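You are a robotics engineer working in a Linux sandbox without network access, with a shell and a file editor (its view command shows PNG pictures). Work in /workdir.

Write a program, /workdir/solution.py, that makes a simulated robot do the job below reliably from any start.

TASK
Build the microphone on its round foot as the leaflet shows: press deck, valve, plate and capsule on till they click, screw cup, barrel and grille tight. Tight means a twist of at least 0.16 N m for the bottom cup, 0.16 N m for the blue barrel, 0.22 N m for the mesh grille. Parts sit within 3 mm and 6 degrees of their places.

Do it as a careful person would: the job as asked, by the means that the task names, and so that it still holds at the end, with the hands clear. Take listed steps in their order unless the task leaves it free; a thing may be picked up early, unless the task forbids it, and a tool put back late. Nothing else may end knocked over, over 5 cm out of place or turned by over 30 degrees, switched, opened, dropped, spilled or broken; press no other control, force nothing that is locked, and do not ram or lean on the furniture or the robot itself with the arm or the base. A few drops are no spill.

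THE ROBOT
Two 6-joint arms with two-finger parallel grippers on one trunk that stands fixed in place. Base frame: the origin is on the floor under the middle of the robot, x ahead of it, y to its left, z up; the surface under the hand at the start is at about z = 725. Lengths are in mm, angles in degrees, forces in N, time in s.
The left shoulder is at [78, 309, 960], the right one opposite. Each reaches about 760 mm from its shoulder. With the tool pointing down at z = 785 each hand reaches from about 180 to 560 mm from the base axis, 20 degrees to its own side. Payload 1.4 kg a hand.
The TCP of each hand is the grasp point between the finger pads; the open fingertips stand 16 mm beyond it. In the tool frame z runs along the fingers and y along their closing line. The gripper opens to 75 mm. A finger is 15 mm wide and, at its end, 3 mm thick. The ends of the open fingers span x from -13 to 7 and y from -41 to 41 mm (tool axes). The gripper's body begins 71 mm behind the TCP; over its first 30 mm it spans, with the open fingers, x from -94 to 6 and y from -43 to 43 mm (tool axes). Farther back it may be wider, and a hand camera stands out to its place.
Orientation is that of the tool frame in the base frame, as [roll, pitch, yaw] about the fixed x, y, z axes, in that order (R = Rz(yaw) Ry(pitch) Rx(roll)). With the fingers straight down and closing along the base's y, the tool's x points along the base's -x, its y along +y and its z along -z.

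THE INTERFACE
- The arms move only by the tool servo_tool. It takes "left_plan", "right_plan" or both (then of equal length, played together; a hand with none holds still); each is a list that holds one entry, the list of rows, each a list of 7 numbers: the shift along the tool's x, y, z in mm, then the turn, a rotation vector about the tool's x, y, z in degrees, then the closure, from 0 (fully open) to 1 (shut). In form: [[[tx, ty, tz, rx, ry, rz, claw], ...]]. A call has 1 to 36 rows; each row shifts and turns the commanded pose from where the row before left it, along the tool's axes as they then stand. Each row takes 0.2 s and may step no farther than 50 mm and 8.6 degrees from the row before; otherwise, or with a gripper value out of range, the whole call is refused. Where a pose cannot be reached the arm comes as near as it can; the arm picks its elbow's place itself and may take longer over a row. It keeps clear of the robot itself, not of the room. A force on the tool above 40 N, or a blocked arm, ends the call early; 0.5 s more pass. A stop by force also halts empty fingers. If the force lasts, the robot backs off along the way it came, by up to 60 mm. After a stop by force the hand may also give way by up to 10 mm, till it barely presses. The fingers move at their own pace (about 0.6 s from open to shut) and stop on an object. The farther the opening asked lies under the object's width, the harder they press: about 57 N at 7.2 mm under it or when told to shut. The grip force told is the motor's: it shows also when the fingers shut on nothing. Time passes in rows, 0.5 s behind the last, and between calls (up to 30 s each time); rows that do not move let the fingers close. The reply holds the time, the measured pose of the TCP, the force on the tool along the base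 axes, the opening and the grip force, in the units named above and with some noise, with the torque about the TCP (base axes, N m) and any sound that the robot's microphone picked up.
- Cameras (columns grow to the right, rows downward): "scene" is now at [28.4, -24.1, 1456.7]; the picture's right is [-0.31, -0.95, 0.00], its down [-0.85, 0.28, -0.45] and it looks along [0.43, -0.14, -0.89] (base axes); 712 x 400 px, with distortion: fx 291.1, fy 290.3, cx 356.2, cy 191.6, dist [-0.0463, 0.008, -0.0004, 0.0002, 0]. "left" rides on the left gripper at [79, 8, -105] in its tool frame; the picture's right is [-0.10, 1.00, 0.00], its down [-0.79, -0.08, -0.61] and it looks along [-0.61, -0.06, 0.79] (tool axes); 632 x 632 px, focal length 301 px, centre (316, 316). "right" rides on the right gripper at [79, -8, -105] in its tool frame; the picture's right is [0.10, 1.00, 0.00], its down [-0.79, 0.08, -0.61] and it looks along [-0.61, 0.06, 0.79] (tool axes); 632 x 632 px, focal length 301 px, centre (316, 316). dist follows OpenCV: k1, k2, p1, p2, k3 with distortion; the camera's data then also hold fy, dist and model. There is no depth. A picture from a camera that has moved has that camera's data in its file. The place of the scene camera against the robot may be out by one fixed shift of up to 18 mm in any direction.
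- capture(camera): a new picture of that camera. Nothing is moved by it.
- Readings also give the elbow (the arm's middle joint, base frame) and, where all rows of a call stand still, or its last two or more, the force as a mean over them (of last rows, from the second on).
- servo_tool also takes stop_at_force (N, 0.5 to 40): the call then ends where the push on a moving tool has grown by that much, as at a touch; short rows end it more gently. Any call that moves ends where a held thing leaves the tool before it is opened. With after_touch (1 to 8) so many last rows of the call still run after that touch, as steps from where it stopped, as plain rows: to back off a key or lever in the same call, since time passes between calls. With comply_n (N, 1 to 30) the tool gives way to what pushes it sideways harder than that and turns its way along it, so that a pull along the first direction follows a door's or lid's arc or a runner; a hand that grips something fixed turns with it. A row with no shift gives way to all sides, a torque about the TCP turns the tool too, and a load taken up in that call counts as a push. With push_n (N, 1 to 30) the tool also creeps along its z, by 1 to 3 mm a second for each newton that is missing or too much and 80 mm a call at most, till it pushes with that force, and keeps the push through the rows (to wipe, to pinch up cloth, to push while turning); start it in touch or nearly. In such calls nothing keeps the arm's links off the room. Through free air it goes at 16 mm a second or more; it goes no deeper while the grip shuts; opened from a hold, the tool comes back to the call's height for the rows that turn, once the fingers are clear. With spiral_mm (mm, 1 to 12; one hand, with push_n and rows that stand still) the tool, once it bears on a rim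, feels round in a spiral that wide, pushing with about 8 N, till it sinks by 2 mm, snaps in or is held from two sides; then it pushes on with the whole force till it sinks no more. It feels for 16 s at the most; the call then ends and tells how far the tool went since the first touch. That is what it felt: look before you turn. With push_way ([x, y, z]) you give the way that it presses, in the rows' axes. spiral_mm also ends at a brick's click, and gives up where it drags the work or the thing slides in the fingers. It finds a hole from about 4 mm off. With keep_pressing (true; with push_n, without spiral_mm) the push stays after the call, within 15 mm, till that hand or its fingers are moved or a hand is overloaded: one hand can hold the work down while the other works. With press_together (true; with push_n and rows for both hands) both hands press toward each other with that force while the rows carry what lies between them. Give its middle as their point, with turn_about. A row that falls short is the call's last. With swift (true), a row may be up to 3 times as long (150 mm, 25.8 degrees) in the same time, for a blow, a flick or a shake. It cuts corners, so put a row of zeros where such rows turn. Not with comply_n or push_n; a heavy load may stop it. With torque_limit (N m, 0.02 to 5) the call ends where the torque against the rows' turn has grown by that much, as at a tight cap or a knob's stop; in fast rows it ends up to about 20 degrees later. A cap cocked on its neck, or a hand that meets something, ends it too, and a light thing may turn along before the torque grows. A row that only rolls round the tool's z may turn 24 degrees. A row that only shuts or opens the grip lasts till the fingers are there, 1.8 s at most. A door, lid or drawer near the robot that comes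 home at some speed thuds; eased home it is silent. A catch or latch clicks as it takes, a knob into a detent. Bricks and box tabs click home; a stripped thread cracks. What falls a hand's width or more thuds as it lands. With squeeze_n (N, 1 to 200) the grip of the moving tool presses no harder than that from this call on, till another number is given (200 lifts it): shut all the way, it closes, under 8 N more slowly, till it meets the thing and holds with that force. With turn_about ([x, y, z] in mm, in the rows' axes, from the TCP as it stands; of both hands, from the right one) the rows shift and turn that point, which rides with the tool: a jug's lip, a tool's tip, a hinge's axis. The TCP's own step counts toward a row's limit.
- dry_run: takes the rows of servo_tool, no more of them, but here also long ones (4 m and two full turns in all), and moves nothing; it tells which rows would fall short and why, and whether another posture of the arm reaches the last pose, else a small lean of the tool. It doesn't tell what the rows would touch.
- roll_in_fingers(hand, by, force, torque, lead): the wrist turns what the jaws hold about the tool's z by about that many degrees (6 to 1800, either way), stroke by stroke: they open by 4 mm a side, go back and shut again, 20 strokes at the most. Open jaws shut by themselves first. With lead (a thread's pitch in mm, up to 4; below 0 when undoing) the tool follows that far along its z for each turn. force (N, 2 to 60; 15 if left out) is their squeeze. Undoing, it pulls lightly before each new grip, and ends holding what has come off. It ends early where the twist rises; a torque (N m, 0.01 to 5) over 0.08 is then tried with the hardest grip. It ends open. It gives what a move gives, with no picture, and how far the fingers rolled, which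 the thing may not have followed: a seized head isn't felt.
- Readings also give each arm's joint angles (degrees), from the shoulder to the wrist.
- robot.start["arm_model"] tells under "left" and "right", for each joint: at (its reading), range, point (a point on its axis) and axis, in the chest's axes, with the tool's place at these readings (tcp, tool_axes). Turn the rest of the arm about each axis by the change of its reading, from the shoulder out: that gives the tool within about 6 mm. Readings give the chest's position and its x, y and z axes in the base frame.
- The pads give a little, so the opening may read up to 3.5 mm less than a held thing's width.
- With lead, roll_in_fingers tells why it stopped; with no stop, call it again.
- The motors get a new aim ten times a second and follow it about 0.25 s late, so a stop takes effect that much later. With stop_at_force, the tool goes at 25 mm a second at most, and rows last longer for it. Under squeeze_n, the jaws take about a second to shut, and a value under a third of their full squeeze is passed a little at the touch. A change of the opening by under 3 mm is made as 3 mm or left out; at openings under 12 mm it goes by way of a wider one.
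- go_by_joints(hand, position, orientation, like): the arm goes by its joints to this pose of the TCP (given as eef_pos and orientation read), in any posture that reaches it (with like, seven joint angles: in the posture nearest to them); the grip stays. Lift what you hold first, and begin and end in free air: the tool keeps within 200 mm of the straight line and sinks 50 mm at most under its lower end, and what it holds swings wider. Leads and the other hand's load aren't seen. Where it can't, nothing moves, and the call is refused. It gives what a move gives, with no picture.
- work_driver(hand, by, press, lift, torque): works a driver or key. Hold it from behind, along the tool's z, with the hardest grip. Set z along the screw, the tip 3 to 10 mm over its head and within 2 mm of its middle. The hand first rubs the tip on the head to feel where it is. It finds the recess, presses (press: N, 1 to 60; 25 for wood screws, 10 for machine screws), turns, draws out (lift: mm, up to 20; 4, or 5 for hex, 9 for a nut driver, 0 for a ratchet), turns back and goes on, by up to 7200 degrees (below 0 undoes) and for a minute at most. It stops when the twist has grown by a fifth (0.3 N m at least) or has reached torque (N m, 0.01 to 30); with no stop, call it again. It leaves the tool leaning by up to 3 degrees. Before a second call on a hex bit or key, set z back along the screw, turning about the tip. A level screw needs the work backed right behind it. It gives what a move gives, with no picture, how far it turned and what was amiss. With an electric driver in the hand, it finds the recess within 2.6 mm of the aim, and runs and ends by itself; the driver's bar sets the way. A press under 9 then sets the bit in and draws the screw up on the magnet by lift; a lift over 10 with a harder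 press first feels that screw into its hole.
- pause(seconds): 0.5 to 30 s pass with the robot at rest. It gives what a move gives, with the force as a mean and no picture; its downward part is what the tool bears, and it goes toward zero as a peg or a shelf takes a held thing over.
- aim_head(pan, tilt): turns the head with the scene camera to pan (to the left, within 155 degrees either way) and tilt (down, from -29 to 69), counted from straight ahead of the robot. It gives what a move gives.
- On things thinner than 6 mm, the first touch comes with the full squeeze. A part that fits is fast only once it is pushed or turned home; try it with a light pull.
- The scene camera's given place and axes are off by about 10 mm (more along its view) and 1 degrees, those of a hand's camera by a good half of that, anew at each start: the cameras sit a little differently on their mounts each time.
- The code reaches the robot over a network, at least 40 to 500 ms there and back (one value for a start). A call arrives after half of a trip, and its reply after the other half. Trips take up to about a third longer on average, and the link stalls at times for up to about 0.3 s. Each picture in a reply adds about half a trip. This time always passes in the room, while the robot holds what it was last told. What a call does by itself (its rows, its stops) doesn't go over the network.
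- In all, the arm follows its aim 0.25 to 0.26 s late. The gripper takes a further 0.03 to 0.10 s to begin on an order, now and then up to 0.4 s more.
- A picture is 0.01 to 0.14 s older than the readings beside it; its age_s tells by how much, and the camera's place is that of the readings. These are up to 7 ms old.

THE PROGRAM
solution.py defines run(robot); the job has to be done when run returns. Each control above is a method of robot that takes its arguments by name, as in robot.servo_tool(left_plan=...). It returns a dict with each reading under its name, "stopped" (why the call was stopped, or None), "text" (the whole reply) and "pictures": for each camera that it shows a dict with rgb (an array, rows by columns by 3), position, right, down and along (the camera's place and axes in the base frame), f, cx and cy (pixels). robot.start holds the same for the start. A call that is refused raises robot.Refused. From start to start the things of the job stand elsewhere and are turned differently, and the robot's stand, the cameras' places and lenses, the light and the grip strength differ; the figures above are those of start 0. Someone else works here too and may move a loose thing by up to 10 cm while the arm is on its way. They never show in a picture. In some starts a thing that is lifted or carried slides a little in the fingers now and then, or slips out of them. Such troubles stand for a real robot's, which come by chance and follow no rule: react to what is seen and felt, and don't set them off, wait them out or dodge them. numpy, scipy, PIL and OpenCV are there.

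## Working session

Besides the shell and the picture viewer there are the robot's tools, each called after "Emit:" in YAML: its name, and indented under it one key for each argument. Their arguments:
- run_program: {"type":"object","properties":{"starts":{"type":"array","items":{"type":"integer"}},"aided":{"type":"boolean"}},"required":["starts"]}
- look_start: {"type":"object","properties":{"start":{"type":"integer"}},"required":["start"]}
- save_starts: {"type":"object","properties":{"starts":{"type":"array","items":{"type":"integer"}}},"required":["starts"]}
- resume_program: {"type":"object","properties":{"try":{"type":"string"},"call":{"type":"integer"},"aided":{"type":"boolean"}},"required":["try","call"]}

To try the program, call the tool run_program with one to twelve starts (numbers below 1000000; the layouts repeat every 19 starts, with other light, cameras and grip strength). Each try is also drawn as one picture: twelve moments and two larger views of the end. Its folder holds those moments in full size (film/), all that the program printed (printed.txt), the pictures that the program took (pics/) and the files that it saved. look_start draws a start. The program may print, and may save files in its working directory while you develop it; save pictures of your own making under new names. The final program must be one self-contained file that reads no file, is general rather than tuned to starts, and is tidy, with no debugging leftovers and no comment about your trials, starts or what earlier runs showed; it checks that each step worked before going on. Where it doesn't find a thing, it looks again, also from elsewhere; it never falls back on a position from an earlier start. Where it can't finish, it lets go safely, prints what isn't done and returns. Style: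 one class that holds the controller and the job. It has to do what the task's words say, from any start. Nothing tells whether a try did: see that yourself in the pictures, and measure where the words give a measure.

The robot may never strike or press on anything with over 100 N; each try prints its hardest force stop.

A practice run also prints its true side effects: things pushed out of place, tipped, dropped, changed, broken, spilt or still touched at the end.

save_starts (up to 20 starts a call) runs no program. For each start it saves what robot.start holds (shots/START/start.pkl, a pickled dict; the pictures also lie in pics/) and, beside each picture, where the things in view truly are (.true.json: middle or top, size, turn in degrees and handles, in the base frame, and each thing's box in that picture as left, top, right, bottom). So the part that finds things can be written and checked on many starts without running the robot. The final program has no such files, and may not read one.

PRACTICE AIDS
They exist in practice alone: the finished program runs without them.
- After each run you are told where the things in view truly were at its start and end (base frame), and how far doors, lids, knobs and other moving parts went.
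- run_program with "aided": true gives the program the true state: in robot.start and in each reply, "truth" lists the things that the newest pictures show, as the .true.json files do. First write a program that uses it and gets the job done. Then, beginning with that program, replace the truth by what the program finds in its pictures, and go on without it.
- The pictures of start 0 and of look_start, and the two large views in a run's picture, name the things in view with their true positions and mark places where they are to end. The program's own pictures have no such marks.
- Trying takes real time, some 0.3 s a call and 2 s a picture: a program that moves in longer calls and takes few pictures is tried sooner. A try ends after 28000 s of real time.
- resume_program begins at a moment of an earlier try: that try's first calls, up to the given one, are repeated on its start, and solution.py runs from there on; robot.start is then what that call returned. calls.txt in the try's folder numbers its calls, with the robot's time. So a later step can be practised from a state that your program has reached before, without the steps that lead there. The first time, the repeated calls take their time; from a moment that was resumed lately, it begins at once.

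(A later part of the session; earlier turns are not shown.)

```bash
cd /workdir; cat src/d_vision.py src/e_search.py
```

```text
# ---------------------------------------------------------------- matching models to pictures

def make_view(rgb, focal, centre):
    smooth = cv2.GaussianBlur(rgb.astype(np.float32), (0, 0), 0.7)
    gx, gy = cv2.Scharr(smooth, -1, 1, 0) / 32, cv2.Scharr(smooth, -1, 0, 1) / 32
    grain = np.percentile(length(gx[::5, ::5]), 30)
    return Record(rgb=rgb, focal=focal, centre=centre, gx=gx, gy=gy, floor=max(3, 4 * grain) ** 2,
                  maps=None, soft={}, hues=None, found={})


def blueness(rgb):
    red, _, blue = np.moveaxis(rgb.astype(np.float32), -1, 0)
    return (blue - red) / (blue + red + 30)


def project(view, points):
    return view.centre + view.focal * points[..., :2] / np.maximum(points[..., 2:], 1)


def in_picture(view, points):
    return (points[..., 2] > 30) & (np.abs(project(view, points) - view.centre) < view.centre - 5).all(-1)


def edge_normals(points, directions):
    along = unit(directions[..., :2] * points[..., 2:] - points[..., :2] * directions[..., 2:])
    return along[..., ::-1] * [-1, 1]


def edge_maps(view):
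    """For each of eight directions, how much more edge there is at a pixel than around it."""
    if view.maps is None:
        xx, xy, yy = ((a * b).sum(2) for a, b in ((view.gx, view.gx), (view.gx, view.gy), (view.gy, view.gy)))
        maps = []
        for angle in np.arange(8) * np.pi / 8:
            c, s = np.float32(np.cos(angle)), np.float32(np.sin(angle))
            across = c * c * xx + 2 * c * s * xy + s * s * yy
            strength = across / (across + np.float32(1.5 * view.floor) + 6 * (xx + yy - across))
            maps.append(cv2.GaussianBlur(strength, (0, 0), 1.2) - cv2.blur(strength, (17, 17)))
        view.maps = np.array(maps)
    return view.maps


def edge_ways(normals):
    return np.round(heading(normals) / 22.5).astype(int) % 8


def map_scores(view, pixels, normals):
    u, v = np.moveaxis(np.clip(pixels + 0.5, 0, 2 * view.centre).astype(int), -1, 0)
    return edge_maps(view)[edge_ways(normals), v, u]


def edge_marks(view, pixels, normals, reach):
    """The offsets and strengths of the clearest picture edges along each normal."""
    offsets = np.arange(-reach, reach + 0.1, 0.5)
    at = (pixels[:, None] + offsets[:, None] * normals[:, None]).astype(np.float32)
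    gx, gy = (cv2.remap(g, at, None, cv2.INTER_CUBIC) for g in (view.gx, view.gy))
    nx, ny = normals[:, None, :1], normals[:, None, 1:]
    across, along = length(gx * nx + gy * ny).astype(np.float32), length(gy * nx - gx * ny)[:, 1:-1]
    before, peak, after = across[:, :-2], across[:, 1:-1], across[:, 2:]
    strength = peak ** 2 / (peak ** 2 + view.floor + 4 * along ** 2) * ((peak >= before) & (peak > after))
    strength *= np.sqrt(peak / (cv2.dilate(across, np.ones((1, 13), np.uint8))[:, 1:-1] + 1e-6))
    offsets = offsets[1:-1] + (0.25 * (before - after) / np.minimum(before - 2 * peak + after, -1e-6)).clip(-1, 1)
    best = np.argsort(-strength, 1)[:, :4]
    return np.take_along_axis(offsets, best, 1), np.take_along_axis(strength, best, 1)


def visible_edges(view, shape, pose, blockers):
    """The outline of a shape at a pose in the camera's frame, less what the blockers hide."""
    points, directions, weights = outline(shape, inv(pose)[:3, 3])
    k = np.flatnonzero(in_picture(view, apply(pose, points)))
    for other, other_pose in blockers:
        back = inv(other_pose)
        k = k[~hidden(other, apply(back @ pose, points[k]), back[:3, 3], 0.7)]
    return points[k], directions[k], weights[k]


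def pixel_slopes(view, pose, points, normals):
    """How far the points' pixels move along the normals for a small motion of their shape."""
    seen = apply(pose, points)
    slopes = view.focal / seen[:, 2:] * np.c_[normals, -(normals * seen[:, :2]).sum(1) / seen[:, 2]] @ pose[:3, :3]
    return np.c_[slopes, np.cross(points, slopes)]


def coarse_shift(view, pose, prior, points, directions, weights):
    """The likeliest motion of a shape that shifts and scales its whole outline onto the picture's edges."""
    k, middle = slice(None, None, len(points) // 120 + 1), points.mean(0)
    seen, centre = apply(pose, points[k]), apply(pose, middle)
    normals, pixels = edge_normals(seen, directions[k] @ pose[:3, :3].T), project(view, seen)
    spokes = pixels - project(view, centre)
    extent = length(spokes).mean()
    nearer = -pose[2, :3] * extent / centre[2]
    slopes = np.vstack([pixel_slopes(view, pose, np.tile(middle, (2, 1)), np.eye(2)), np.r_[nearer, np.cross(middle, nearer)]])
    doubt = slopes @ prior @ slopes.T + np.diag([1, 1, 0.1])
    u, v, w = np.minimum(3.5 * np.sqrt(doubt.diagonal()), (45, 45, 12)).astype(int)
    shifts = np.mgrid[-u:u + 1, -v:v + 1, -(w // 2) * 2:w + 1:2].reshape(3, -1).T
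    oddness = (shifts @ np.linalg.inv(doubt) * shifts).sum(1)
    shifts, oddness = shifts[oddness < 16], oddness[oddness < 16]
    scores = map_scores(view, pixels + shifts[:, None, :2] + shifts[:, None, 2:] * spokes / extent, normals)
    best = (scores @ weights[k] / weights[k].sum() - 0.004 * oddness).argmax()
    return prior @ slopes.T @ np.linalg.solve(doubt, shifts[best])


def match(view, shape, pose, prior, blockers=(), blurs=(2.5, 1.5, 1.0, 0.8)):
    """Fits a shape near a pose in the camera's frame; None if too little of it is in view."""
    points, directions, weights = visible_edges(view, shape, pose, blockers)
    if weights.sum() < 15:
        return None
    x, firmness = coarse_shift(view, pose, prior, points, directions, weights), np.linalg.inv(prior)
    for stage, blur in enumerate(blurs):
        moved = pose @ nudge(x)
        if stage % 2 == 0:
            points, directions, weights = visible_edges(view, shape, moved, blockers)
            if weights.sum() < 15:
                return None
        seen = apply(moved, points)
        normals = edge_normals(seen, directions @ moved[:3, :3].T)
        offsets, strengths = edge_marks(view, project(view, seen), normals, int(2.5 * blur + 2))
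        slopes, start = pixel_slopes(view, moved, points, normals), x
        trust = weights * np.minimum(1, 80 / seen[:, 2]) / (0.5 * blur) ** 2
        for _ in range(4):
            misses = offsets - (slopes @ (x - start))[:, None]
            pulls = strengths * np.exp(-0.5 * (misses / blur) ** 2)
            share = trust / (pulls.sum(1) + 0.12)
            information = slopes.T * (share * pulls.sum(1)) @ slopes
            x = x + np.linalg.solve(information + firmness, slopes.T @ (share * (pulls * misses).sum(1)) - firmness @ x)
    return Record(x=x, information=information, score=pulls.max(1) @ weights / weights.sum(),
                  size=weights.sum(), surprise=x @ firmness @ x)


def model_doubt(pose, points):
    """The covariance that flaws of the model and the lens leave in a fit of these points."""
    middle, eye = points.mean(0), inv(pose)[:3, 3]
    distance, extent = length(eye - middle), np.sqrt(points.var(0).sum())
    flaw = 0.1 + distance / 2000
    to_shape = adjoint(frame(swing(UP, eye - middle), middle))
    return to_shape @ spread(flaw * np.array([1, 1, distance / extent]), 1.5 * flaw / extent / RAD) @ to_shape.T


def level_spread(pose, middle, shift, angle):
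    """A covariance given along the base axes about a point of a thing, in the thing's own frame."""
    to_shape = adjoint(frame(pose[:3, :3].T, middle))
    return to_shape @ spread(shift, angle) @ to_shape.T



# ---------------------------------------------------------------- searching pictures for things

# Colours against the board's blue: means and deviations of log red/green, log blue/green and log brightness.
COLOURS = {"board": ((0.02, -0.02, -0.1), (0.04, 0.04, 0.4)), "table": ((0.42, -0.47, 0.1), (0.045, 0.08, 0.45)),
           "black": ((0.29, -0.19, -0.95), (0.04, 0.05, 0.35)), "grey": ((0.3, -0.26, -0.1), (0.04, 0.06, 0.45)),
           "blue": ((0.11, -0.09, -0.45), (0.05, 0.04, 0.25)), "yellow": ((0.54, -1.3, 0.15), (0.07, 0.17, 0.3)),
           "red": ((1.1, -0.1, -1.0), (0.35, 0.1, 0.45)), "green": ((-0.3, -0.52, -0.55), (0.18, 0.12, 0.35)),
           "copper": ((0.68, -0.68, -0.4), (0.08, 0.11, 0.4)), "gold": ((0.5, -0.98, -0.2), (0.07, 0.2, 0.5)),
           "brown": ((0.55, -0.38, -1.1), (0.08, 0.06, 0.4)), "glass": ((0.22, -0.16, -0.65), (0.07, 0.06, 0.35))}

# The things in the order of the search: their colours, and how far from upright they rest, unless they fall and if so.
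LOOKS = {"foot": (["black"], [0], []), "ring": (["red"], [0], []), "windscreen": (["yellow"], [0], [90, 180]),
         "card": (["green"], [0], [84, 96]), "transformer": (["copper"], [0], [90, 180]),
         "capsule": (["gold"], [98], [0]), "barrel": (["blue"], [0, 90, 90, 90], [180]),
         "plate": (["black"], [0], [155]), "rack": (["grey"], [0], []), "cup": (["grey"], [0], [90, 180]),
         "deck": (["grey", "brown"], [0], [90, 160]), "grille": ([], [0, 90, 90, 90], [180]),
         "valve": (["glass"], [0, 90, 90], []), "stand": (["grey"], [0], [])}


def colour_odds(view, colours):
    """How likely each pixel is to show one of the colours and not the board or the table."""
    def density(colour):
        mean, deviation = np.float32(COLOURS[colour])
        return np.exp(-0.5 * (((view.hues - mean) / deviation) ** 2).sum(-1)) / np.sqrt(deviation.prod())
    own = sum(map(density, colours))
    return own / (own + density("board") + density("table") + 2)


def mesh_odds(view):
    """How likely each pixel is to show wire mesh, which has corners all over."""
    corners = cv2.cornerMinEigenVal(np.log(view.rgb.mean(2, dtype=np.float32) + 30), 5)
    corners = cv2.morphologyEx(corners, cv2.MORPH_OPEN, np.ones((11, 11), np.uint8))
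    return corners ** 2 / (corners ** 2 + 0.006 ** 2)


def pin_evidence(view, pose):
    """Above zero if the valve's pins, fine lines along its axis, show at the end where the pose has them."""
    along, across = np.mgrid[-3:41.3:0.25, -9:9.1:0.25, 0:1][:2]
    points = along * UP + across * unit(np.cross(UP, inv(pose)[:3, 3]))
    strip = np.log(cv2.remap(view.rgb, project(view, apply(pose, points)).astype(np.float32), None, cv2.INTER_CUBIC).mean(2) + 20)

    def lines(fine, coarse):
        detail = cv2.GaussianBlur(strip, (0, 0), fine[0], sigmaY=fine[1]) - cv2.GaussianBlur(strip, (0, 0), coarse[0], sigmaY=coarse[1])
        return np.log(np.abs(detail)[:, 16:-16].mean(1) + 0.005)
    profile = lines((1, 2), (3, 2)) - 0.7 * lines((2, 1), (2, 3))
    return (profile - profile[::-1])[13:48].mean()


@lru_cache(maxsize=None)
def templates(name):
    """A thing's outline, its directions and points within it, for every 10 degrees of slope and 15 of heading."""
    thing, table = model_of(name), np.zeros((19, 24, 3, 48, 3), np.float32)
    shares = (np.arange(48) + 0.5) / 48
    screen = np.random.default_rng(0).uniform(-1, 1, (600, 3)) * [thing.radius, thing.radius, 0]
    for i, j in np.ndindex(table.shape[:2]):
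        if j and name in ROUND:
            table[i, j] = table[i, 0] @ turn("z", 15 * j).T
            continue
        R = turn("z", 15 * j) @ turn("y", 10 * i + 0.5)
        eye, inside = thing.middle + 280 * R[:, 2], thing.middle + screen @ R.T
        points, directions, weights = outline(thing.shape, eye)
        k = np.searchsorted(np.cumsum(weights), shares * weights.sum())
        inside = np.r_[inside[hidden(thing.shape, inside + 0.3 * (inside - eye), eye)], [thing.middle]]
        table[i, j] = points[k], directions[k], np.resize(inside, (48, 3))
    return table


def soft_edges(view, blur):
    """The view's edge maps, blurred for a search."""
    if blur not in view.soft:
        view.soft[blur] = np.array([cv2.GaussianBlur(m, (0, 0), blur) for m in edge_maps(view)], np.float16)
    return view.soft[blur]


def pixel_indices(view, points):
    """The rows and columns of the pixels that show points given in the camera's frame."""
    return tuple(np.moveaxis(np.clip(project(view, points) + 0.5, 0, 2 * view.centre).astype(int), -1, 0)[::-1])


def template_scores(view, name, poses, blur):
    """Sums of the edge strength and the colour that a thing meets at many poses, each with its weight."""
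    totals = np.zeros((4, len(poses)))
    centres = apply(poses, model_of(name).middle)
    k = np.flatnonzero(in_picture(view, centres) & (length(centres) < 500))
    poses, eyes = poses[k].astype(np.float32), -(centres[k, None] @ poses[k, :3, :3])[:, 0]
    rows = templates(name)[np.round(lean(eyes) / 10).astype(int), np.round(heading(eyes) / 15).astype(int) % 24]
    points = apply(poses, rows[:, 0])
    normals = edge_normals(points, rows[:, 1] @ np.swapaxes(poses[:, :3, :3], 1, 2))
    edge, face = pixel_indices(view, points), pixel_indices(view, apply(poses, rows[:, 2, ::2]))
    strengths = soft_edges(view, blur)[(edge_ways(normals), *edge)] * view.open[edge] * np.hypot(1, blur / 1.6)
    sums = strengths, view.open[edge], view.odds[face] * view.open[face], view.open[face]
    totals[:, k] = [values.mean(1) * np.minimum(1, (280 / length(eyes)) ** 3) for values in sums]
    return totals
```

```bash
cd /workdir; cat src/m_est.py src/m_find.py
```

```text
class MicrophoneBuilder:
    """The controller of both arms, and the job."""

    def __init__(self, robot):
        self.robot = robot
        self.arms = {hand: Record(slot=30 * k, errors=np.zeros((5, 6)), q=np.zeros(6), motors=np.zeros(6), way=np.zeros(6),
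                                  closure=0.0, held=None, load=0.0, load_point=(0, 0, 0), in_step=False,
                                  blue=np.float32([110, 140, 160]))
                     for k, hand in enumerate(HANDS)}
        self.fitted, self.fallen, self.fast, self.pins = [], set(), False, 0
        self.random = np.random.default_rng(0)
        self.start_filter()
        self.read(robot.start)
        for arm in self.arms.values():
            arm.aim = arm.motors

    # ------------------------------------------------------------ where the arms and things truly are

    def start_filter(self):
        """Each arm's errors: its base, joint zeros, joint sag, camera mount and what changes with the posture.

        Together they leave the TCP near its reading over the table; the left arm fixes the base frame."""
        sigmas = []
        for free in (0.001, 1):
            sigmas += [25, 25, 15, *(RAD * np.array([0.7, 0.7, free])), 0.6 * free, 0.7, 0.9, 2.8, 2.3, 2.3,
                       0.001, 0.05, 0.1, 0.3, 0.3, 0.3, 5, 5, 8, *[0.65 * RAD] * 3, *np.sqrt(DRIFT.diagonal())]
        self.things, self.cov = {}, np.diag(np.square(sigmas))
        for hand, sigma in zip(HANDS, ([0.5, 0.5, 3.5], [4.5, 7, 3.5])):
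            T = tool_pose(hand, (400, SHOULDERS[hand][1] / 2, 785))
            rows = (adjoint(inv(frame(p=T[:3, 3]))) @ self.tool_rows(hand, inverse(hand, T)))[:3]
            self.correct(rows, np.diag(np.power(sigma, -2.0)), np.zeros(3))

    def read(self, reply):
        self.reply = reply
        self.listen(reply)
        for hand, arm in self.arms.items():
            T = frame(Rotation.from_euler("xyz", reply[hand + "_orientation"], degrees=True).as_matrix(),
                      reply[hand + "_eef_pos"])
            motors = inverse(hand, T, reach=np.inf)
            self.fade_drift(hand, np.exp(-np.abs(motors - arm.motors).max() / 15))
            arm.motors, arm.q = motors, arm.q.clip(motors - BACKLASH, motors + BACKLASH)
            arm.width, arm.force = reply[hand + "_gripper_width"], np.array(reply[hand + "_force"])

    def listen(self, reply):
        """Notes the snap of a part that clicks home, and the pop of one that comes off again."""
        heard = reply.get("heard", "")
        self.fast = (self.fast or "snap" in heard or "click" in heard) and heard.rfind("pop") <= heard.rfind("snap")

    def fade_drift(self, hand, kept):
        arm = self.arms[hand]
        k = slice(arm.slot + 24, arm.slot + 30)
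        arm.errors[4] *= kept
        self.cov[k] *= kept
        self.cov[:, k] *= kept
        self.cov[k, k] += (1 - kept ** 2) * DRIFT

    def base(self, hand):
        return frame(p=SHOULDERS[hand]) @ nudge(self.arms[hand].errors[0]) @ frame(p=-SHOULDERS[hand])

    def bent(self, hand, q):
        """By how much the links stand off the joint readings."""
        arm = self.arms[hand]
        levers = sag_levers(hand, q) * (1 + max(arm.load, 0) / 10)
        return arm.errors[1] + (SAG + arm.errors[2]) * levers + 0.12 * np.tanh(levers / 0.14) * [0, 0, 0, 1, 1, 1]

    def tool(self, hand, q=None):
        q = self.arms[hand].q if q is None else q
        return self.base(hand) @ forward(hand, q + self.bent(hand, q)) @ nudge(self.arms[hand].errors[4])

    def joints_for(self, hand, T):
        """The joint readings at which the tool truly has the pose T."""
        errors = self.arms[hand].errors
        q = inverse(hand, inv(self.base(hand)) @ T @ inv(nudge(errors[4])))
        return q - self.bent(hand, q - errors[1])

    def pose(self, name):
        if name in HANDS:
            return self.tool(name)
        thing = self.things[name]
        return self.pose(thing.holder) @ thing.pose if thing.holder else thing.pose

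    def middle(self, name):
        return apply(self.pose(name), self.things[name].middle)

    def camera(self, view):
        return self.tool(view.hand, view.q[view.hand]) @ MOUNTS[view.hand] @ nudge(self.arms[view.hand].errors[3])

    def tool_rows(self, hand, q):
        """How the tool's true pose depends on the filter's state."""
        rows, k = np.zeros((6, len(self.cov))), self.arms[hand].slot
        joints = twists(hand, q + self.bent(hand, q)).T * RAD
        rows[:, k:k + 18] = np.hstack([adjoint(frame(p=SHOULDERS[hand])), joints, joints * sag_levers(hand, q)])
        rows[:, k + 24:k + 30] = adjoint(self.tool(hand, q))
        return rows

    def pose_rows(self, name, q):
        """How the pose of a thing or hand depends on the filter's state."""
        if name in HANDS:
            return self.tool_rows(name, q[name])
        thing = self.things[name]
        rows = self.pose_rows(thing.holder, q) if thing.holder else np.zeros((6, len(self.cov)))
        rows[:, thing.slot:thing.slot + 6] += adjoint(self.pose(name))
        return rows

    def set_thing(self, name, pose, covariance, holder=None):
        """Starts the estimate of a thing afresh, in the frame of what holds it: a hand, the foot or nothing."""
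        if name not in self.things:
            self.things[name] = Record(slot=len(self.cov), **vars(model_of(name)))
            self.cov = np.pad(self.cov, (0, 6))
        thing = self.things[name]
        thing.pose, thing.holder, thing.lost = pose, holder, False
        self.cov[thing.slot:thing.slot + 6] = self.cov[:, thing.slot:thing.slot + 6] = 0
        self.add_doubt(name, covariance)

    def add_doubt(self, name, covariance):
        k = slice(self.things[name].slot, self.things[name].slot + 6)
        counts = np.array([1, 1, 1, 1, 1, name not in ROUND])
        self.cov[k, k] += covariance * np.outer(counts, counts)

    def correct(self, rows, information, pull):
        """A Kalman update, in information form, from a measurement of the rows."""
        shared = self.cov @ rows.T
        gain = shared @ np.linalg.inv(np.eye(len(rows)) + information @ rows @ shared)
        self.cov -= gain @ information @ shared.T
        self.cov = (self.cov + self.cov.T) / 2
        self.shift_state(gain @ pull)
        return gain @ pull

    def shift_state(self, step):
        for arm in self.arms.values():
            arm.errors += step[arm.slot:arm.slot + 30].reshape(5, 6)
        for thing in self.things.values():
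            thing.pose = thing.pose @ nudge(step[thing.slot:thing.slot + 6])

    # ------------------------------------------------------------ looking

    def view_of(self, hand, picture):
        view = make_view(picture["rgb"], picture["f"], np.array([picture["cx"], picture["cy"]]) - 0.5)
        view.hand, view.q = hand, {h: arm.q for h, arm in self.arms.items()}
        view.grippers = {h: gripper(arm.width) for h, arm in self.arms.items()}
        return view

    def photograph(self, hand):
        reply = self.robot.capture(camera=hand)
        self.listen(reply)
        return self.view_of(hand, reply["pictures"][hand])

    def blockers(self, view, name):
        """All that may stand in front of a thing, with poses in the camera's frame."""
        back = inv(self.camera(view))
        return ([(view.grippers[h], back @ self.tool(h, view.q[h])) for h in HANDS if h != name]
                + [(t.shape, back @ self.pose(n)) for n, t in self.things.items()
                   if n not in (name, "board") and not t.lost])

    def as_seen(self, view, name):
        """A thing's pose in the camera's frame, and how that depends on the filter's state."""
        camera, k = self.camera(view), self.arms[view.hand].slot
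        rows = self.pose_rows(name, view.q) - self.pose_rows(view.hand, view.q)
        rows[:, k + 18:k + 24] -= adjoint(camera)
        pose = self.tool(name, view.q[name]) if name in HANDS else self.pose(name)
        return inv(camera) @ pose, adjoint(inv(pose)) @ rows

    def compare(self, view, name, doubt=0):
        """Matches a thing, or the camera's own fingers, near its estimate; None if too little is in view."""
        seen, rows = self.as_seen(view, name)
        shape = view.grippers[name] if name in HANDS else self.things[name].shape
        blockers = self.blockers(view, name)
        points = visible_edges(view, shape, seen, blockers)[0]
        if len(points) < 20:
            return None
        floor = model_doubt(seen, points)
        prior = rows @ self.cov @ rows.T + floor + doubt
        fit = match(view, shape, seen, prior, blockers)
        return fit and Record(rows=rows, floor=floor, prior=prior, **vars(fit))

    def observe(self, view, name, least=0.3):
        """Learns from a thing's match if that is good, and tells whether it is."""
        fit = self.compare(view, name)
        if not fit or fit.score < (0.6 if name in HANDS else least) or fit.surprise > 25:
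            return False
        soften = np.linalg.inv(np.eye(6) + fit.information @ fit.floor)
        self.correct(fit.rows, soften @ fit.information, soften @ (fit.information + np.linalg.inv(fit.prior)) @ fit.x)
        view.found[name] = fit.score
        return True

    def find_fingers(self, views):
        """The first measure of a camera's place on its hand; it is least sure along the view."""
        hand, tries = views[0].hand, []
        mount = self.arms[hand].errors[3]
        for view in views:
            for mount[2] in (-18, -9, 0, 9, 18):
                tries.append((self.compare(view, hand).score, mount[2], view))
        _, mount[2], view = max(tries, key=lambda entry: entry[0])
        self.observe(view, hand)

    def revisit(self, view):
        """Makes an earlier picture usable: what changes with the posture is unknown for it."""
        self.fade_drift(view.hand, 0)
        return view

    def pixels_of(self, view, points):
        """The pixels of points given in the base frame, and whether the camera sees them past its own hand."""
        back = inv(self.camera(view))
        seen, own = apply(back, points), back @ self.tool(view.hand, view.q[view.hand])
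        free = in_picture(view, seen)
        free[free] = ~hidden(view.grippers[view.hand], apply(inv(own), seen[free]), inv(own)[:3, 3])
        return np.clip(project(view, seen) + 0.5, 0, 2 * view.centre).astype(int), free

    def rim_offsets(self, view, reach):
        """How far out the blue ends at points of the board's rim, and how that depends on the filter's state."""
        points, directions = SHAPES["board"][0].edges[::4, :3], SHAPES["board"][0].edges[::4, 3:6]
        outward = np.cross(directions, UP)
        outward *= np.sign((outward * points).sum(1))[:, None]
        probes = points[:, None] + np.linspace(-reach, reach, 24)[:, None] * outward[:, None]
        pixels, free = self.pixels_of(view, apply(self.pose("board"), probes))
        offsets = (2 * view.blue[pixels[..., 1], pixels[..., 0]].mean(1) - 1) * reach
        seen, rows = self.as_seen(view, "board")
        slopes = pixel_slopes(view, seen, points, edge_normals(apply(seen, points), directions @ seen[:3, :3].T))
        gain = (slopes[:, :3] * outward).sum(1)
        k = free.all(1) & (np.abs(gain) > 0.4)
        return offsets[k], slopes[k] / gain[k, None] @ rows

    def find_board(self, views):
        """Finds the blue board, whose rim gives the first calibration of both arms."""
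        grid = np.stack(np.meshgrid(np.arange(200, 850, 5), np.arange(-550, 500, 5), TABLE_Z, indexing="ij"), -1)[:, :, 0]
        votes = np.zeros(grid.shape[:2])
        for view in views:
            self.observe(view, view.hand)
            blue = cv2.blur(blueness(view.rgb), (3, 3))
            view.blue = (blue / np.median(np.r_[blue[blue > 0.03], 0.2]) * 4 - 0.5).clip(0, 1)
            pixels, free = self.pixels_of(view, grid)
            votes += (2 * view.blue[pixels[..., 1], pixels[..., 0]] - 1) * free
        fits = cv2.blur(np.tanh(votes), (136, 60), borderType=cv2.BORDER_CONSTANT)
        if fits.max() < 0.4:
            return False
        self.set_thing("board", frame(p=grid.reshape(-1, 3)[fits.argmax()]), spread([15, 15, 0], [0, 0, 1.5]))
        prior, step = self.cov, np.zeros(len(self.cov))
        for reach in np.repeat([45, 25, 14, 8, 5], 3):
            offsets, rows = map(np.concatenate, zip(*(self.rim_offsets(view, reach) for view in views)))
            weighted = rows.T * (1 - (offsets / reach) ** 2) ** 2 / ((0.3 * reach) ** 2 + offsets ** 2)
            self.shift_state(-step)
            self.cov = prior.copy()
            step = self.correct(np.eye(len(step)), weighted @ rows, weighted @ (offsets + rows @ step))
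        return True

    def cover(self, view, shape, pose):
        """Leaves what a shape covers in a view out of searches."""
        seen = inv(self.camera(view)) @ pose
        for body in shape:
            points = apply(seen, body_points(body))
            pixels = project(view, points[points[:, 2] > 10]).clip(-3000, 3000).astype(np.int32)
            if len(pixels) > 2 and not body.clear:
                cv2.fillConvexPoly(view.open, cv2.convexHull(pixels), 0)
                cv2.polylines(view.open, [cv2.convexHull(pixels)], True, 0, 3)

    def prepare(self, view, name):
        """Marks the pixels that may show a thing: they have its colours and show nothing known."""
        view.open = np.pad(np.ones((2 * view.centre - 9).astype(int)[::-1], np.uint8), 5)
        for hand in HANDS:
            self.cover(view, view.grippers[hand], self.tool(hand, view.q[hand]))
        for other, thing in self.things.items():
            if other not in (name, "board") and not thing.lost:
                self.cover(view, thing.shape, self.pose(other))
        rim = apply(inv(self.camera(view)) @ self.pose("board"), SHAPES["board"][0].edges[:, :3] + [[[0, 0, 0]], [[0, 0, -12]]])
        for u, v in project(view, rim[in_picture(view, rim)]).astype(int).tolist():
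            cv2.circle(view.open, (u, v), 4, 0, -1)
        if view.hues is None:
            smooth = cv2.blur(view.rgb, (3, 3)).astype(np.float32) + 10
            pixels, free = self.pixels_of(view, apply(self.pose("board"), np.mgrid[-140:141:20, -330:331:20, 12:13].T))
            board = smooth[pixels[free][:, 1], pixels[free][:, 0]]
            arm = self.arms[view.hand]
            arm.blue = np.median(board, 0) if len(board) > 40 else arm.blue
            view.hues = np.log(smooth / arm.blue) @ np.float32([[1, 0, 0], [-1, -1, 1], [0, 1, 0]])
        view.odds = mesh_odds(view) if name == "grille" else colour_odds(view, LOOKS[name][0])

    def at_rest(self, name, states):
        """Resting poses from x, y, heading, tilt, roll and the tip over the board's edge; and which are near that edge."""
        thing, board = model_of(name), self.pose("board")
        x, y, yaw, tilt, roll, tip = states.T
        local = apply(inv(board), np.c_[x, y, 0 * x])[:, :2]
        beyond = np.abs(local) - [150, 340]
        outward = heading(np.sign(local) * (beyond == beyond.max(1)[:, None])) + heading(board[:3, 0])
        at_edge = np.abs(beyond.max(1)) < thing.radius
        R = (turn("z", outward) @ turn("y", tip.clip(0, 50) * at_edge) @ turn("z", yaw - outward)
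             @ turn("x", tilt) @ turn("z", roll * (tilt == 90) * (name == "deck")))
        poses = frame(R, np.c_[x, y, 0 * x] - R @ thing.middle)
        hull = apply(inv(board) @ poses, thing.hull)
        floor = 12 * (1 - (np.abs(hull[..., :2]) - [150, 340]).max(-1) / 2).clip(0, 1)
        return rise((floor - hull[..., 2]).max(1)) @ poses, at_edge

    def likeliest(self, name, views, spots):
        """The resting pose near the spots that fits the views best, found by rounds of random tries."""
        random, thing = self.random, model_of(name)
        tilts = LOOKS[name][1] + LOOKS[name][2] * (name in self.fallen)
        for view in views:
            self.prepare(view, name)
        backs = [inv(self.camera(view)) for view in views]
        evidence, count, window = -1, 0.3, (int(0.6 * thing.radius) + 30 * (name == "ring") + 5,) * 2
        for view, back in zip(views, backs):
            pixels = pixel_indices(view, apply(back, spots))
            evidence += np.log(cv2.blur(view.odds * view.open, window)[pixels] + 0.02) * view.open[pixels]
            count += view.open[pixels]
        odds, n = np.exp(2.5 * evidence / count), 6000
        states = np.c_[spots[random.choice(len(spots), n, p=odds / odds.sum()), :2] + random.normal(0, 5, (n, 2)),
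                       random.uniform(0, 360, n), random.choice(tilts, n), random.uniform(0, 360, n),
                       random.uniform(-45, 45, n)]
        for stage, size in enumerate((5, 3, 2, 1.5, 1, 0.7, 0)):
            poses, at_edge = self.at_rest(name, states)
            edges, edge_weight, colour, colour_weight = sum(
                template_scores(view, name, back @ poses, 2.5 if stage < 3 else 1) for view, back in zip(views, backs))
            scores = edges / (edge_weight + 0.3) + 0.25 * colour / (colour_weight + 0.3) - 0.015 * at_edge * (states[:, 5] > 0)
            order = np.argsort(-scores)
            if not size:
                pose = poses[order[0]]
                firm = pose[2, 2] > 0.999 and not at_edge[order[0]] and name not in ("valve", "card")
                doubt = ([2.5, 2.5, 0.4], [0.5, 0.5, 4]) if firm else ([3, 3, 2], 5)
                return Record(pose=pose, doubt=level_spread(pose, thing.middle, *doubt), score=scores[order[0]])
            kinds = np.unique(np.round(states[order, :4] / [14, 14, 90, 30]), axis=0, return_index=True)[1]
            best = states[order[np.sort(kinds)[:100 // 2 ** stage + 3]]]
            tries = random.normal(0, size, (1200 // len(best), *best.shape)) * ([1, 1, 0, 0, 0, 0] + np.array([0, 0, 70, 0, 70, 70]) / thing.radius)
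            states = np.r_[best, (best + tries).reshape(-1, 6)]

    def spots(self, around=(0, 0), reach=np.inf):
        """Points over the board and the table in front of it."""
        x, y = self.pose("board")[:2, 3]
        spots = np.mgrid[196:x + 140:6, y - 375:y + 376:6, TABLE_Z + 23:TABLE_Z + 24].reshape(3, -1).T
        distances = length(spots[:, :2] - around[:2])
        return spots[distances < reach + distances.min()]

    def find(self, name, views):
        """Searches the views for a thing; True if one of them confirms it."""
        found = self.likeliest(name, views, self.spots())
        self.set_thing(name, found.pose, found.doubt)
        self.last_score = found.score
        near = sorted(views, key=lambda view: length(self.middle(name) - self.camera(view)[:3, 3]))[:6]
        self.things[name].lost = not any([self.observe(self.revisit(view), name) for view in near]) or found.score < 0.15
        return not self.things[name].lost

    def reconsider(self, view, name):
        """Takes up a pose near by that fits a close view clearly better than the estimate; True if there is one."""
        thing, back, old = self.things[name], inv(self.camera(view)), self.pose(name)
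        rival = self.likeliest(name, [view], self.spots(self.middle(name), 125))
        fit = match(view, thing.shape, back @ rival.pose, rival.doubt, self.blockers(view, name))
        self.rival = rival.score, fit and fit.score
        if not fit or rival.score < 0.15 or fit.score < view.found.get(name, 0.23) + 0.07:
            return False
        self.set_thing(name, rival.pose @ nudge(fit.x), rival.doubt)
        self.observe(view, name)
        self.pins = 0
        return length(apply(self.pose(name) - old, thing.middle)) > 8 or lean(self.pose(name)[:3, 2], old[:3, 2]) > 12

    def check_pins(self, view):
        """Turns the estimate of a lying valve end for end if its pins show at the other end; True if so."""
        thing = self.things["valve"]
        self.pins += pin_evidence(view, inv(self.camera(view)) @ self.pose("valve")) * (thing.pose[2, 2] < 0.7)
        if self.pins >= 0:
            return False
        self.pins, pose = -self.pins, thing.pose @ frame(turn("x", 180), (0, 0, 38.2))
        self.set_thing("valve", pose, level_spread(pose, thing.middle, 2, 3))
        self.observe(view, "valve")
        return True
```

```bash
cd /workdir; cat src/n_move.py src/o_plan.py
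```

```text
    # ------------------------------------------------------------ keeping clear

    def balls(self, hand, q, width):
        """The middles and radii of balls that cover the arm; the fingers' come first."""
        frames = [self.base(hand) @ T for T in link_frames(hand, q + self.bent(hand, q))]
        finger = FINGER_BALLS + [0, width / 2, 0, 0]
        local = np.vstack([finger, finger * [1, -1, 1, 1], HAND_BALLS])
        middles = [apply(frames[-1], local[:, :3])] + [apply(frames[k], np.array([p])) for k, p, _ in ARM_BALLS]
        return np.concatenate(middles, -2), np.r_[local[:, 3], [radius for _, _, radius in ARM_BALLS]]

    def room_at(self, points, skip=(), limit=85):
        """The distance of points from the table, its surroundings and all things that aren't held."""
        room = np.minimum(points[..., 2] - TABLE_Z, shape_distance(SURROUNDINGS, points, limit))
        low, high = points.reshape(-1, 3).min(0), points.reshape(-1, 3).max(0)
        for name, thing in self.things.items():
            if name in skip or thing.holder in HANDS or thing.lost:
                continue
            middle = self.middle(name)
            if length(middle - middle.clip(low, high)) < limit + thing.radius:
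                distance = shape_distance(thing.shape, apply(inv(self.pose(name)), points), limit)
                room = np.minimum(room, distance - 1.5 * (name != "board"))
        return room

    def clearance(self, hand, q, width, skip=(), carried=None):
        """How far the arm, and points that ride on the tool, are from all obstacles at each posture."""
        room, reachable = np.full(q.shape[:-1], -50.0), joint_room(q) > 3
        if reachable.any():
            middles, radii = self.balls(hand, q[reachable], width)
            if carried is not None:
                middles = np.concatenate([middles, apply(self.tool(hand, q[reachable]), carried)], -2)
                radii = np.r_[radii, np.zeros(len(carried))]
            room[reachable] = np.minimum((self.room_at(middles, skip) - radii).min(-1), 30)
        return room

    def apart(self, hand, q, other_q):
        """How near the arm comes to the other arm, at each of its postures."""
        own, own_radii = self.balls(hand, q, 75)
        other, other_radii = self.balls(OTHER[hand], other_q, 75)
        distances = length(own[..., None, :] - other.reshape(-1, 3)) - own_radii[:, None]
        return (distances - np.resize(other_radii, distances.shape[-1])).min((-1, -2))

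    def route(self, hand, goal, width):
        """A short path of postures to the goal; it goes round the other arm only while that holds something."""
        arm, other = self.arms[hand], self.arms[OTHER[hand]]
        carried = apply(self.things[arm.held].pose, self.things[arm.held].skin) if arm.held else None
        random = np.random.default_rng(0)
        lift = np.array([0, -1, 0.2, 0.5, 0, 0])
        choices = [np.array([arm.q, goal])]
        for k in range(400):
            shares = [[0.5], [0, 1], [0.2, 0.8]][k % 3]
            vias = [arm.q + share * (goal - arm.q) + lift * random.uniform(0, 35)
                    + random.normal(0, [1, 1, 1.2, 1.5, 0.5, 1]) * random.uniform(0, 18) for share in shares]
            choices.append(np.array([arm.q, *np.clip(vias, LIMITS[0] + 6, LIMITS[1] - 6), goal]))
        choices.sort(key=lambda corners: length(np.diff(corners, axis=0) * [1, 1, 1, 0.7, 0.5, 0.3]).sum())
        best, best_margin = None, -np.inf
        for corners in choices:
            path = fill(corners, 3)
            room = self.clearance(hand, path, width, carried=carried)
            if other.held:
                room = np.minimum(room, self.apart(hand, path, other.q) - ARMS_APART + 22)
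            gone = np.cumsum(np.r_[0, length(np.diff(self.tool(hand, path)[:, :3, 3], axis=0))])
            wanted = np.minimum(np.minimum(room[0] + gone / 6, room[-1] + (gone[-1] - gone) / 6) - 2, 22)
            if (room - wanted).min() > best_margin:
                best, best_margin = path, (room - wanted).min()
            if best_margin >= 0:
                break
        if best_margin < -8:
            raise RuntimeError(f"the {hand} hand finds no clear way")
        return best

    # ------------------------------------------------------------ moving

    def send(self, hand, aims, still=0, **options):
        """Leads the commanded pose through joint aims; False if the robot stopped or fell short."""
        arm, rows = self.arms[hand], []
        poses = forward(hand, np.vstack([arm.aim, *aims]))
        for start, end in zip(poses, poses[1:]):
            step = gap(start, end) / [1, 1, 1, RAD, RAD, RAD]
            n = int(max(length(step[:3]) / 49.5, length(step[3:]) / 8.5)) + 1
            rows += [[*(step.reshape(2, 3) @ T[:3, :3] / n).ravel().tolist(), arm.closure]
                     for T in blend(start, end, np.arange(n) / n)]
        rows += [[0, 0, 0, 0, 0, 0, arm.closure]] * still
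        arm.aim = aims[-1] if len(aims) else arm.aim
        for k in range(0, len(rows), 36):
            self.read(self.robot.servo_tool(**{hand + "_plan": [rows[k:k + 36]]}, **options))
            halted = bool(self.reply["stopped"]) or "out of reach" in self.reply["text"]
            if halted:
                arm.aim, arm.way, arm.in_step = arm.motors, np.zeros(6), False
            if arm.held and arm.width < 0.5 * arm.held_width - 0.2:
                self.note_loss(hand)
            if halted:
                return False
        return True

    def get_in_step(self, hand):
        """Rows only change the commanded pose, so after a stop it is set outright, in free air."""
        arm = self.arms[hand]
        aim = arm.q + self.lead(hand, arm.q, np.zeros(6))
        T = forward(hand, aim)
        angles = Rotation.from_matrix(T[:3, :3]).as_euler("xyz", degrees=True)
        try:
            self.read(self.robot.go_by_joints(hand=hand, position=T[:3, 3].tolist(), orientation=angles.tolist(),
                                              like=self.reply[hand + "_joint angles"]))
        except self.robot.Refused:
            return
        arm.aim, arm.way, arm.in_step = aim, np.zeros(6), True

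    def lead(self, hand, q, way):
        """How far the aim has to lead the soft joints to bear the load and to keep them sliding a way."""
        arm = self.arms[hand]
        bearing = joint_torques(hand, q, arm.load_point, UP * arm.load) / STIFFNESS
        friction = FRICTION + 0.13 * np.abs(bearing) * (arm.load > 0)
        return bearing + friction * way + np.eye(6)[1] * (0.013 * max(q[1], 0) * way[1] - 0.28)

    def follow(self, hand, path, still=0, smoothly=True, loads=None, **options):
        """Moves along postures; smoothly keeps what the aims stand off their usual lead at the start."""
        arm, aims, last = self.arms[hand], [], self.arms[hand].q
        bias = (arm.aim - arm.q - self.lead(hand, arm.q, arm.way)).clip(-0.4, 0.4) * smoothly
        for k, q in enumerate(path):
            moves = np.abs(q - last) > 0.1
            arm.way, last = np.where(moves, np.sign(q - last), arm.way), np.where(moves, q, last)
            arm.load, bias = arm.load if loads is None else loads[k], bias * np.where(moves, 0.5, 1)
            aims.append(q + bias + self.lead(hand, q, arm.way))
            arm.q = np.where(np.abs(q - path[-1]) > 0.7, q, arm.q)
        return self.send(hand, aims, still, **options)

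    def make_way(self, hand, path):
        """Sends the other arm to its rest if it stands in the way."""
        other = OTHER[hand]
        if not self.arms[other].held and self.apart(hand, path[::2], self.arms[other].q).min() < ARMS_APART:
            self.follow(other, paced(other, self.route(other, REST[other], self.arms[other].width), 45))

    def travel(self, hand, goal, opening=None):
        """Goes to a posture through free air, with the other arm out of the way."""
        arm = self.arms[hand]
        for _ in range(2):
            if not arm.in_step:
                self.get_in_step(hand)
            path = self.route(hand, goal, max(arm.width, opening or 0))
            self.make_way(hand, path)
            if opening is not None:
                arm.closure = 1 - opening / 75
            if self.follow(hand, paced(hand, path, 45), still=2, smoothly=False):
                return True
            self.line(hand, rise(25) @ self.tool(hand))
        raise RuntimeError(f"the {hand} hand is held up on its way")

    def line(self, hand, T, step=20, still=2, **options):
        """Moves the tool straight to a pose, in rows of about a step."""
        start = self.tool(hand)
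        n = int(max(length(gap(start, T)[:3]) / 5, length(gap(start, T)[3:]) / RAD / 2)) + 2
        path = self.joints_for(hand, blend(start, T, np.linspace(0, 1, n)))
        path = path[np.minimum.accumulate(joint_room(path)) > 1]
        return len(path) > 1 and self.follow(hand, paced(hand, path, step), still, **options)

    def step_joints(self, hand, steps):
        """Turns some joints a little; the others stay stuck in their friction."""
        arm = self.arms[hand]
        way = np.where(steps != 0, np.sign(steps), arm.way)
        slack, arm.way = 0.9 * (self.lead(hand, arm.q, way) - self.lead(hand, arm.q, arm.way)), way
        return self.send(hand, [arm.aim + slack + steps], still=2)

    def corrections(self, hand, T, point, dipping):
        """The joint steps toward a pose, sparing the jerky joints, and how far off the point is without them.

        When dipping, the shoulder's step is still to come, and what it will make good isn't counted."""
        here = self.tool(hand)
        about = adjoint(frame(p=-apply(here, point)))
        weights = np.r_[1, 1, 1 if dipping else 0.7, 1.1 / RAD, 1.1 / RAD, 0.8 / RAD]
        slopes = weights[:, None] * (about @ twists(hand, self.arms[hand].q).T * RAD)
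        miss = weights * np.r_[apply(T - here, point), gap(here, T)[3:]]
        options = []
        for used in np.ndindex(2, 2, 2):
            used = np.r_[used, 1, 1, 1] + np.eye(6)[1] * dipping > 0
            steps = np.linalg.lstsq(slopes * used, miss, rcond=1e-3)[0] * used
            options.append((length(miss - slopes @ steps) ** 2 + JERKINESS ** 2 @ used, steps))
        steps = min(options, key=lambda option: option[0])[1]
        left = miss - slopes[:, 1] * steps[1] * dipping
        return steps, max(length(left[:3]), length(left[3:]) / 2.5)

    def settle(self, hand, T, within, point=np.zeros(3), tries=6, dipping=False):
        """Brings a point of the tool to where it would be at the pose, unless it is blocked; gives the steps left."""
        arm = self.arms[hand]
        for k in range(tries + 1):
            steps, miss = self.corrections(hand, T, point, dipping)
            blocked = np.abs(arm.aim - arm.motors - self.lead(hand, arm.q, arm.way)).max() > 2.5
            if k == tries or miss < within * (1 + k / 8) or blocked:
                return steps
            steps[1] *= not dipping
            self.step_joints(hand, 0.9 * steps.clip(-3, 3) * (np.abs(steps) > [0.1, 0.1, 0.1, 0.07, 0.1, 0.5]))

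    def dip(self, hand, T, point, beyond):
        """Lines up from just above a pose, then comes down on it by the shoulder alone, which keeps the line."""
        arm, reach = self.arms[hand], length((T[:3, 3] - SHOULDERS[hand])[:2])
        step = max(self.settle(hand, T, 0.45, point, 8, dipping=True)[1] + beyond / reach / RAD, 0.1)
        arm.way = np.eye(6)[1]
        start = arm.motors + self.lead(hand, arm.q, arm.way)
        self.send(hand, start + np.outer([0, 0.4, 0.7, 1], arm.way * step), still=2)

    def grip(self, hand, opening, squeeze=200):
        self.arms[hand].closure = float(np.clip(1 - opening / 75, 0, 1))
        self.send(hand, [], still=1, squeeze_n=squeeze)
        return self.arms[hand].width

    # ------------------------------------------------------------ choosing grasps and places

    def strain(self, hand, tools, width, heights, skip=(), least=0.9):
        """How awkward it is to come down to each tool pose; infinite where it can't be done."""
        result = np.full(len(tools), np.inf)
        q = self.joints_for(hand, rise(np.array(heights, float))[:, None] @ tools)
        k = np.flatnonzero(joint_room(q).min(0) > 3)
        if len(k):
            q = q[:, k]
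            room = self.clearance(hand, q, width, skip)
            tight = 2 * (3 - room[0]).clip(0) + (12 - room[-1]).clip(0)
            result[k] = np.where(room.min(0) > least, tight, np.inf) + (
                length(tools[k, :2, 3] - SHOULDERS[hand][:2]) / 25 + (15 - joint_room(q).min(0)).clip(0)
                + np.abs(q[0, :, 4]) / 12 + np.abs(q[0, :, 5]) / 25)
        return result

    def picks(self, name, pose):
        """The ways in which a hand can pinch a part at a pose, best first."""
        part, found = PARTS[name], []
        first = heading(pose[2, :3]) if name in ROUND or name == "deck" else 0
        spins = {"card": [0, 180], "capsule": [90, 270]}.get(name, first + np.arange(0, 360, 15))
        kinds = np.array([(rank, *grip, slant, angle) for rank, grip in enumerate(part.grips)
                          for slant in np.arange(-135, 136, 7.5) for angle in spins])
        rank, height, depth, slant, angle = kinds.T
        grasps = spin(angle) @ rise(height) @ frame(turn("y", -slant) @ DOWN) @ rise(-depth)
        tools = pose @ grasps
        steep, slope = lean(-tools[:, :3, 2]), np.abs(lean(tools[:, :3, 1]) - 90)
        for hand in HANDS:
            k = np.flatnonzero((steep < 62) & (slope < 25))
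            for cramped, spare in enumerate((22, 14, 9)):
                opening = min(75, part.width + spare)
                cost = self.strain(hand, tools[k], opening, (0, 10, 25, 55))
                cost += 4 * rank[k] + steep[k] / 6 + slope[k] / 2 + 5 * cramped
                found += [Record(hand=hand, grasp=grasps[i], kind=(hand, rank[i], slant[i]), slant=slant[i],
                                 opening=opening, cost=c) for i, c in zip(k, cost) if c < np.inf]
                k = k[cost == np.inf]
        return sorted(found, key=lambda pick: pick.cost)

    def place_of(self, name):
        """Where a part is on the stack, or is going to be."""
        if name in self.fitted:
            return self.pose(name)
        return self.place_of(PARTS[name].on) @ frame(p=PARTS[name].seat) if PARTS[name].on else frame(p=self.site)

    def seats(self, name):
        """The poses that a part may take on the stack."""
        turns = np.arange(0, 360, 180 if name == "card" else 10)
        return self.place_of(PARTS[name].on) @ frame(p=PARTS[name].seat) @ spin(turns)

    def seat_strain(self, name, hand, grasp, least=0.9):
        part, tools = PARTS[name], self.seats(name) @ grasp
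        return self.strain(hand, tools, part.width + 8, (0, part.entry, part.over + HEADROOM), (name,), least)

    def free_spots(self, name):
        """Points on the bare table in front of the board where a part has room."""
        radius = self.things[name].radius
        spots = np.mgrid[230:480:20, -340:341:20, TABLE_Z:TABLE_Z + 1].reshape(3, -1).T
        front = apply(inv(self.things["board"].pose), spots)[:, 0] < -150 - PARTS[name].width / 2 - 12
        spots = spots[front & (length(spots[:, :2] - self.site[:2]) > WORK_ROOM + radius)]
        room = np.min([length((spots - self.middle(n))[:, :2]) - t.radius for n, t in self.things.items()
                       if n not in (name, "board") and not t.lost], 0) - radius
        return spots[room > 15], (45 - room[room > 15]).clip(0) / 3

    def plan(self, name, just_aside=False):
        """The best next move for a part: a pick, and where to put it down if it can't be fitted from there."""
        part = PARTS[name]
        picks = self.picks(name, self.pose(name))
        kinds = list({pick.kind: pick for pick in reversed(picks)}.values())
        kinds.sort(key=lambda pick: pick.cost)
        ready = [] if just_aside else [pick for pick in (kinds if name != "card" else picks)
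                                       if abs(pick.slant) <= part.slant][:24]
        for pick in ready:
            pick.total = pick.cost + self.seat_strain(name, pick.hand, pick.grasp).min() + abs(pick.slant) / 10
        if ready and min(pick.total for pick in ready) < np.inf:
            return min(ready, key=lambda pick: pick.total), None
        return self.staging(name, kinds)

    def staging(self, name, picks):
        """A pick, and a pose on the table from which the part is better taken again."""
        part, (spots, crowding) = PARTS[name], self.free_spots(name)
        top = rise(part.grips[0][0] + part.grips[0][1]) @ frame(DOWN)
        upright = (frame(p=spots)[:, None] @ spin(np.arange(0, 360, 20))).reshape(-1, 4, 4)
        after = np.min([self.strain(hand, upright @ top, part.width + 14, (5, 55), (name,)).reshape(len(spots), -1).min(1)
                        + min(self.seat_strain(name, hand, top).min(), 90) for hand in HANDS], 0) + crowding
        options = []
        if name != "valve" and name != "capsule":
            k = np.repeat(after <= np.sort(after)[:60].max(initial=0), 18)
            for pick in [pick for pick in picks if abs(pick.slant) <= 75][:14]:
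                cost = self.strain(pick.hand, upright[k] @ pick.grasp, min(75, part.width + 14), (0, 25, 55), (name,))
                cost += np.repeat(after, 18)[k] + pick.cost + abs(pick.slant) / 10
                options.append((cost.min(initial=np.inf), pick, upright[k][cost.argmin()] if len(cost) else None))
        if options and min(cost for cost, _, _ in options) < np.inf:
            return min(options, key=lambda option: option[0])[1:]
        return self.laying(name, picks, spots, crowding)

    def laying(self, name, picks, spots, crowding):
        """A pick, and a pose in which the part lies so that a hand can turn it upright."""
        thing, options = self.things[name], []
        axis = self.pose(name)[:3, 2]
        flat = swing(axis, unit(axis * [1, 1, 0] + [1e-6, 0, 0]) - UP * (0.14 * (name == "capsule")))
        lying = frame(flat @ self.pose(name)[:3, :3]) @ frame(p=-thing.middle)
        lying = rise(-apply(lying, thing.skin)[:, 2].min()) @ lying
        poses = (frame(p=spots)[:, None] @ spin(np.arange(0, 360, 30)) @ lying).reshape(-1, 4, 4)
        for pick in picks[:6]:
            cost = self.strain(pick.hand, poses @ pick.grasp, pick.opening, (0, 25, 55), (name,))
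            cost += np.repeat(crowding, 12) + pick.cost
            for way in range(12):
                k = 12 * cost[way::12].argmin() + way
                options += [(cost[k], pick, poses[k])] * int(cost[k] < np.inf)
        best, kept = None, thing.pose
        for cost, pick, pose in sorted(options, key=lambda option: option[0])[:24]:
            thing.pose = pose
            cost += min((p.cost for p in self.picks(name, pose) if abs(p.slant) <= 52.5), default=200)
            if best is None or cost < best[0]:
                best = cost, pick, pose
        thing.pose = kept
        if best is None:
            raise RuntimeError(f"no hand can take the {name}")
        return best[1:]
```

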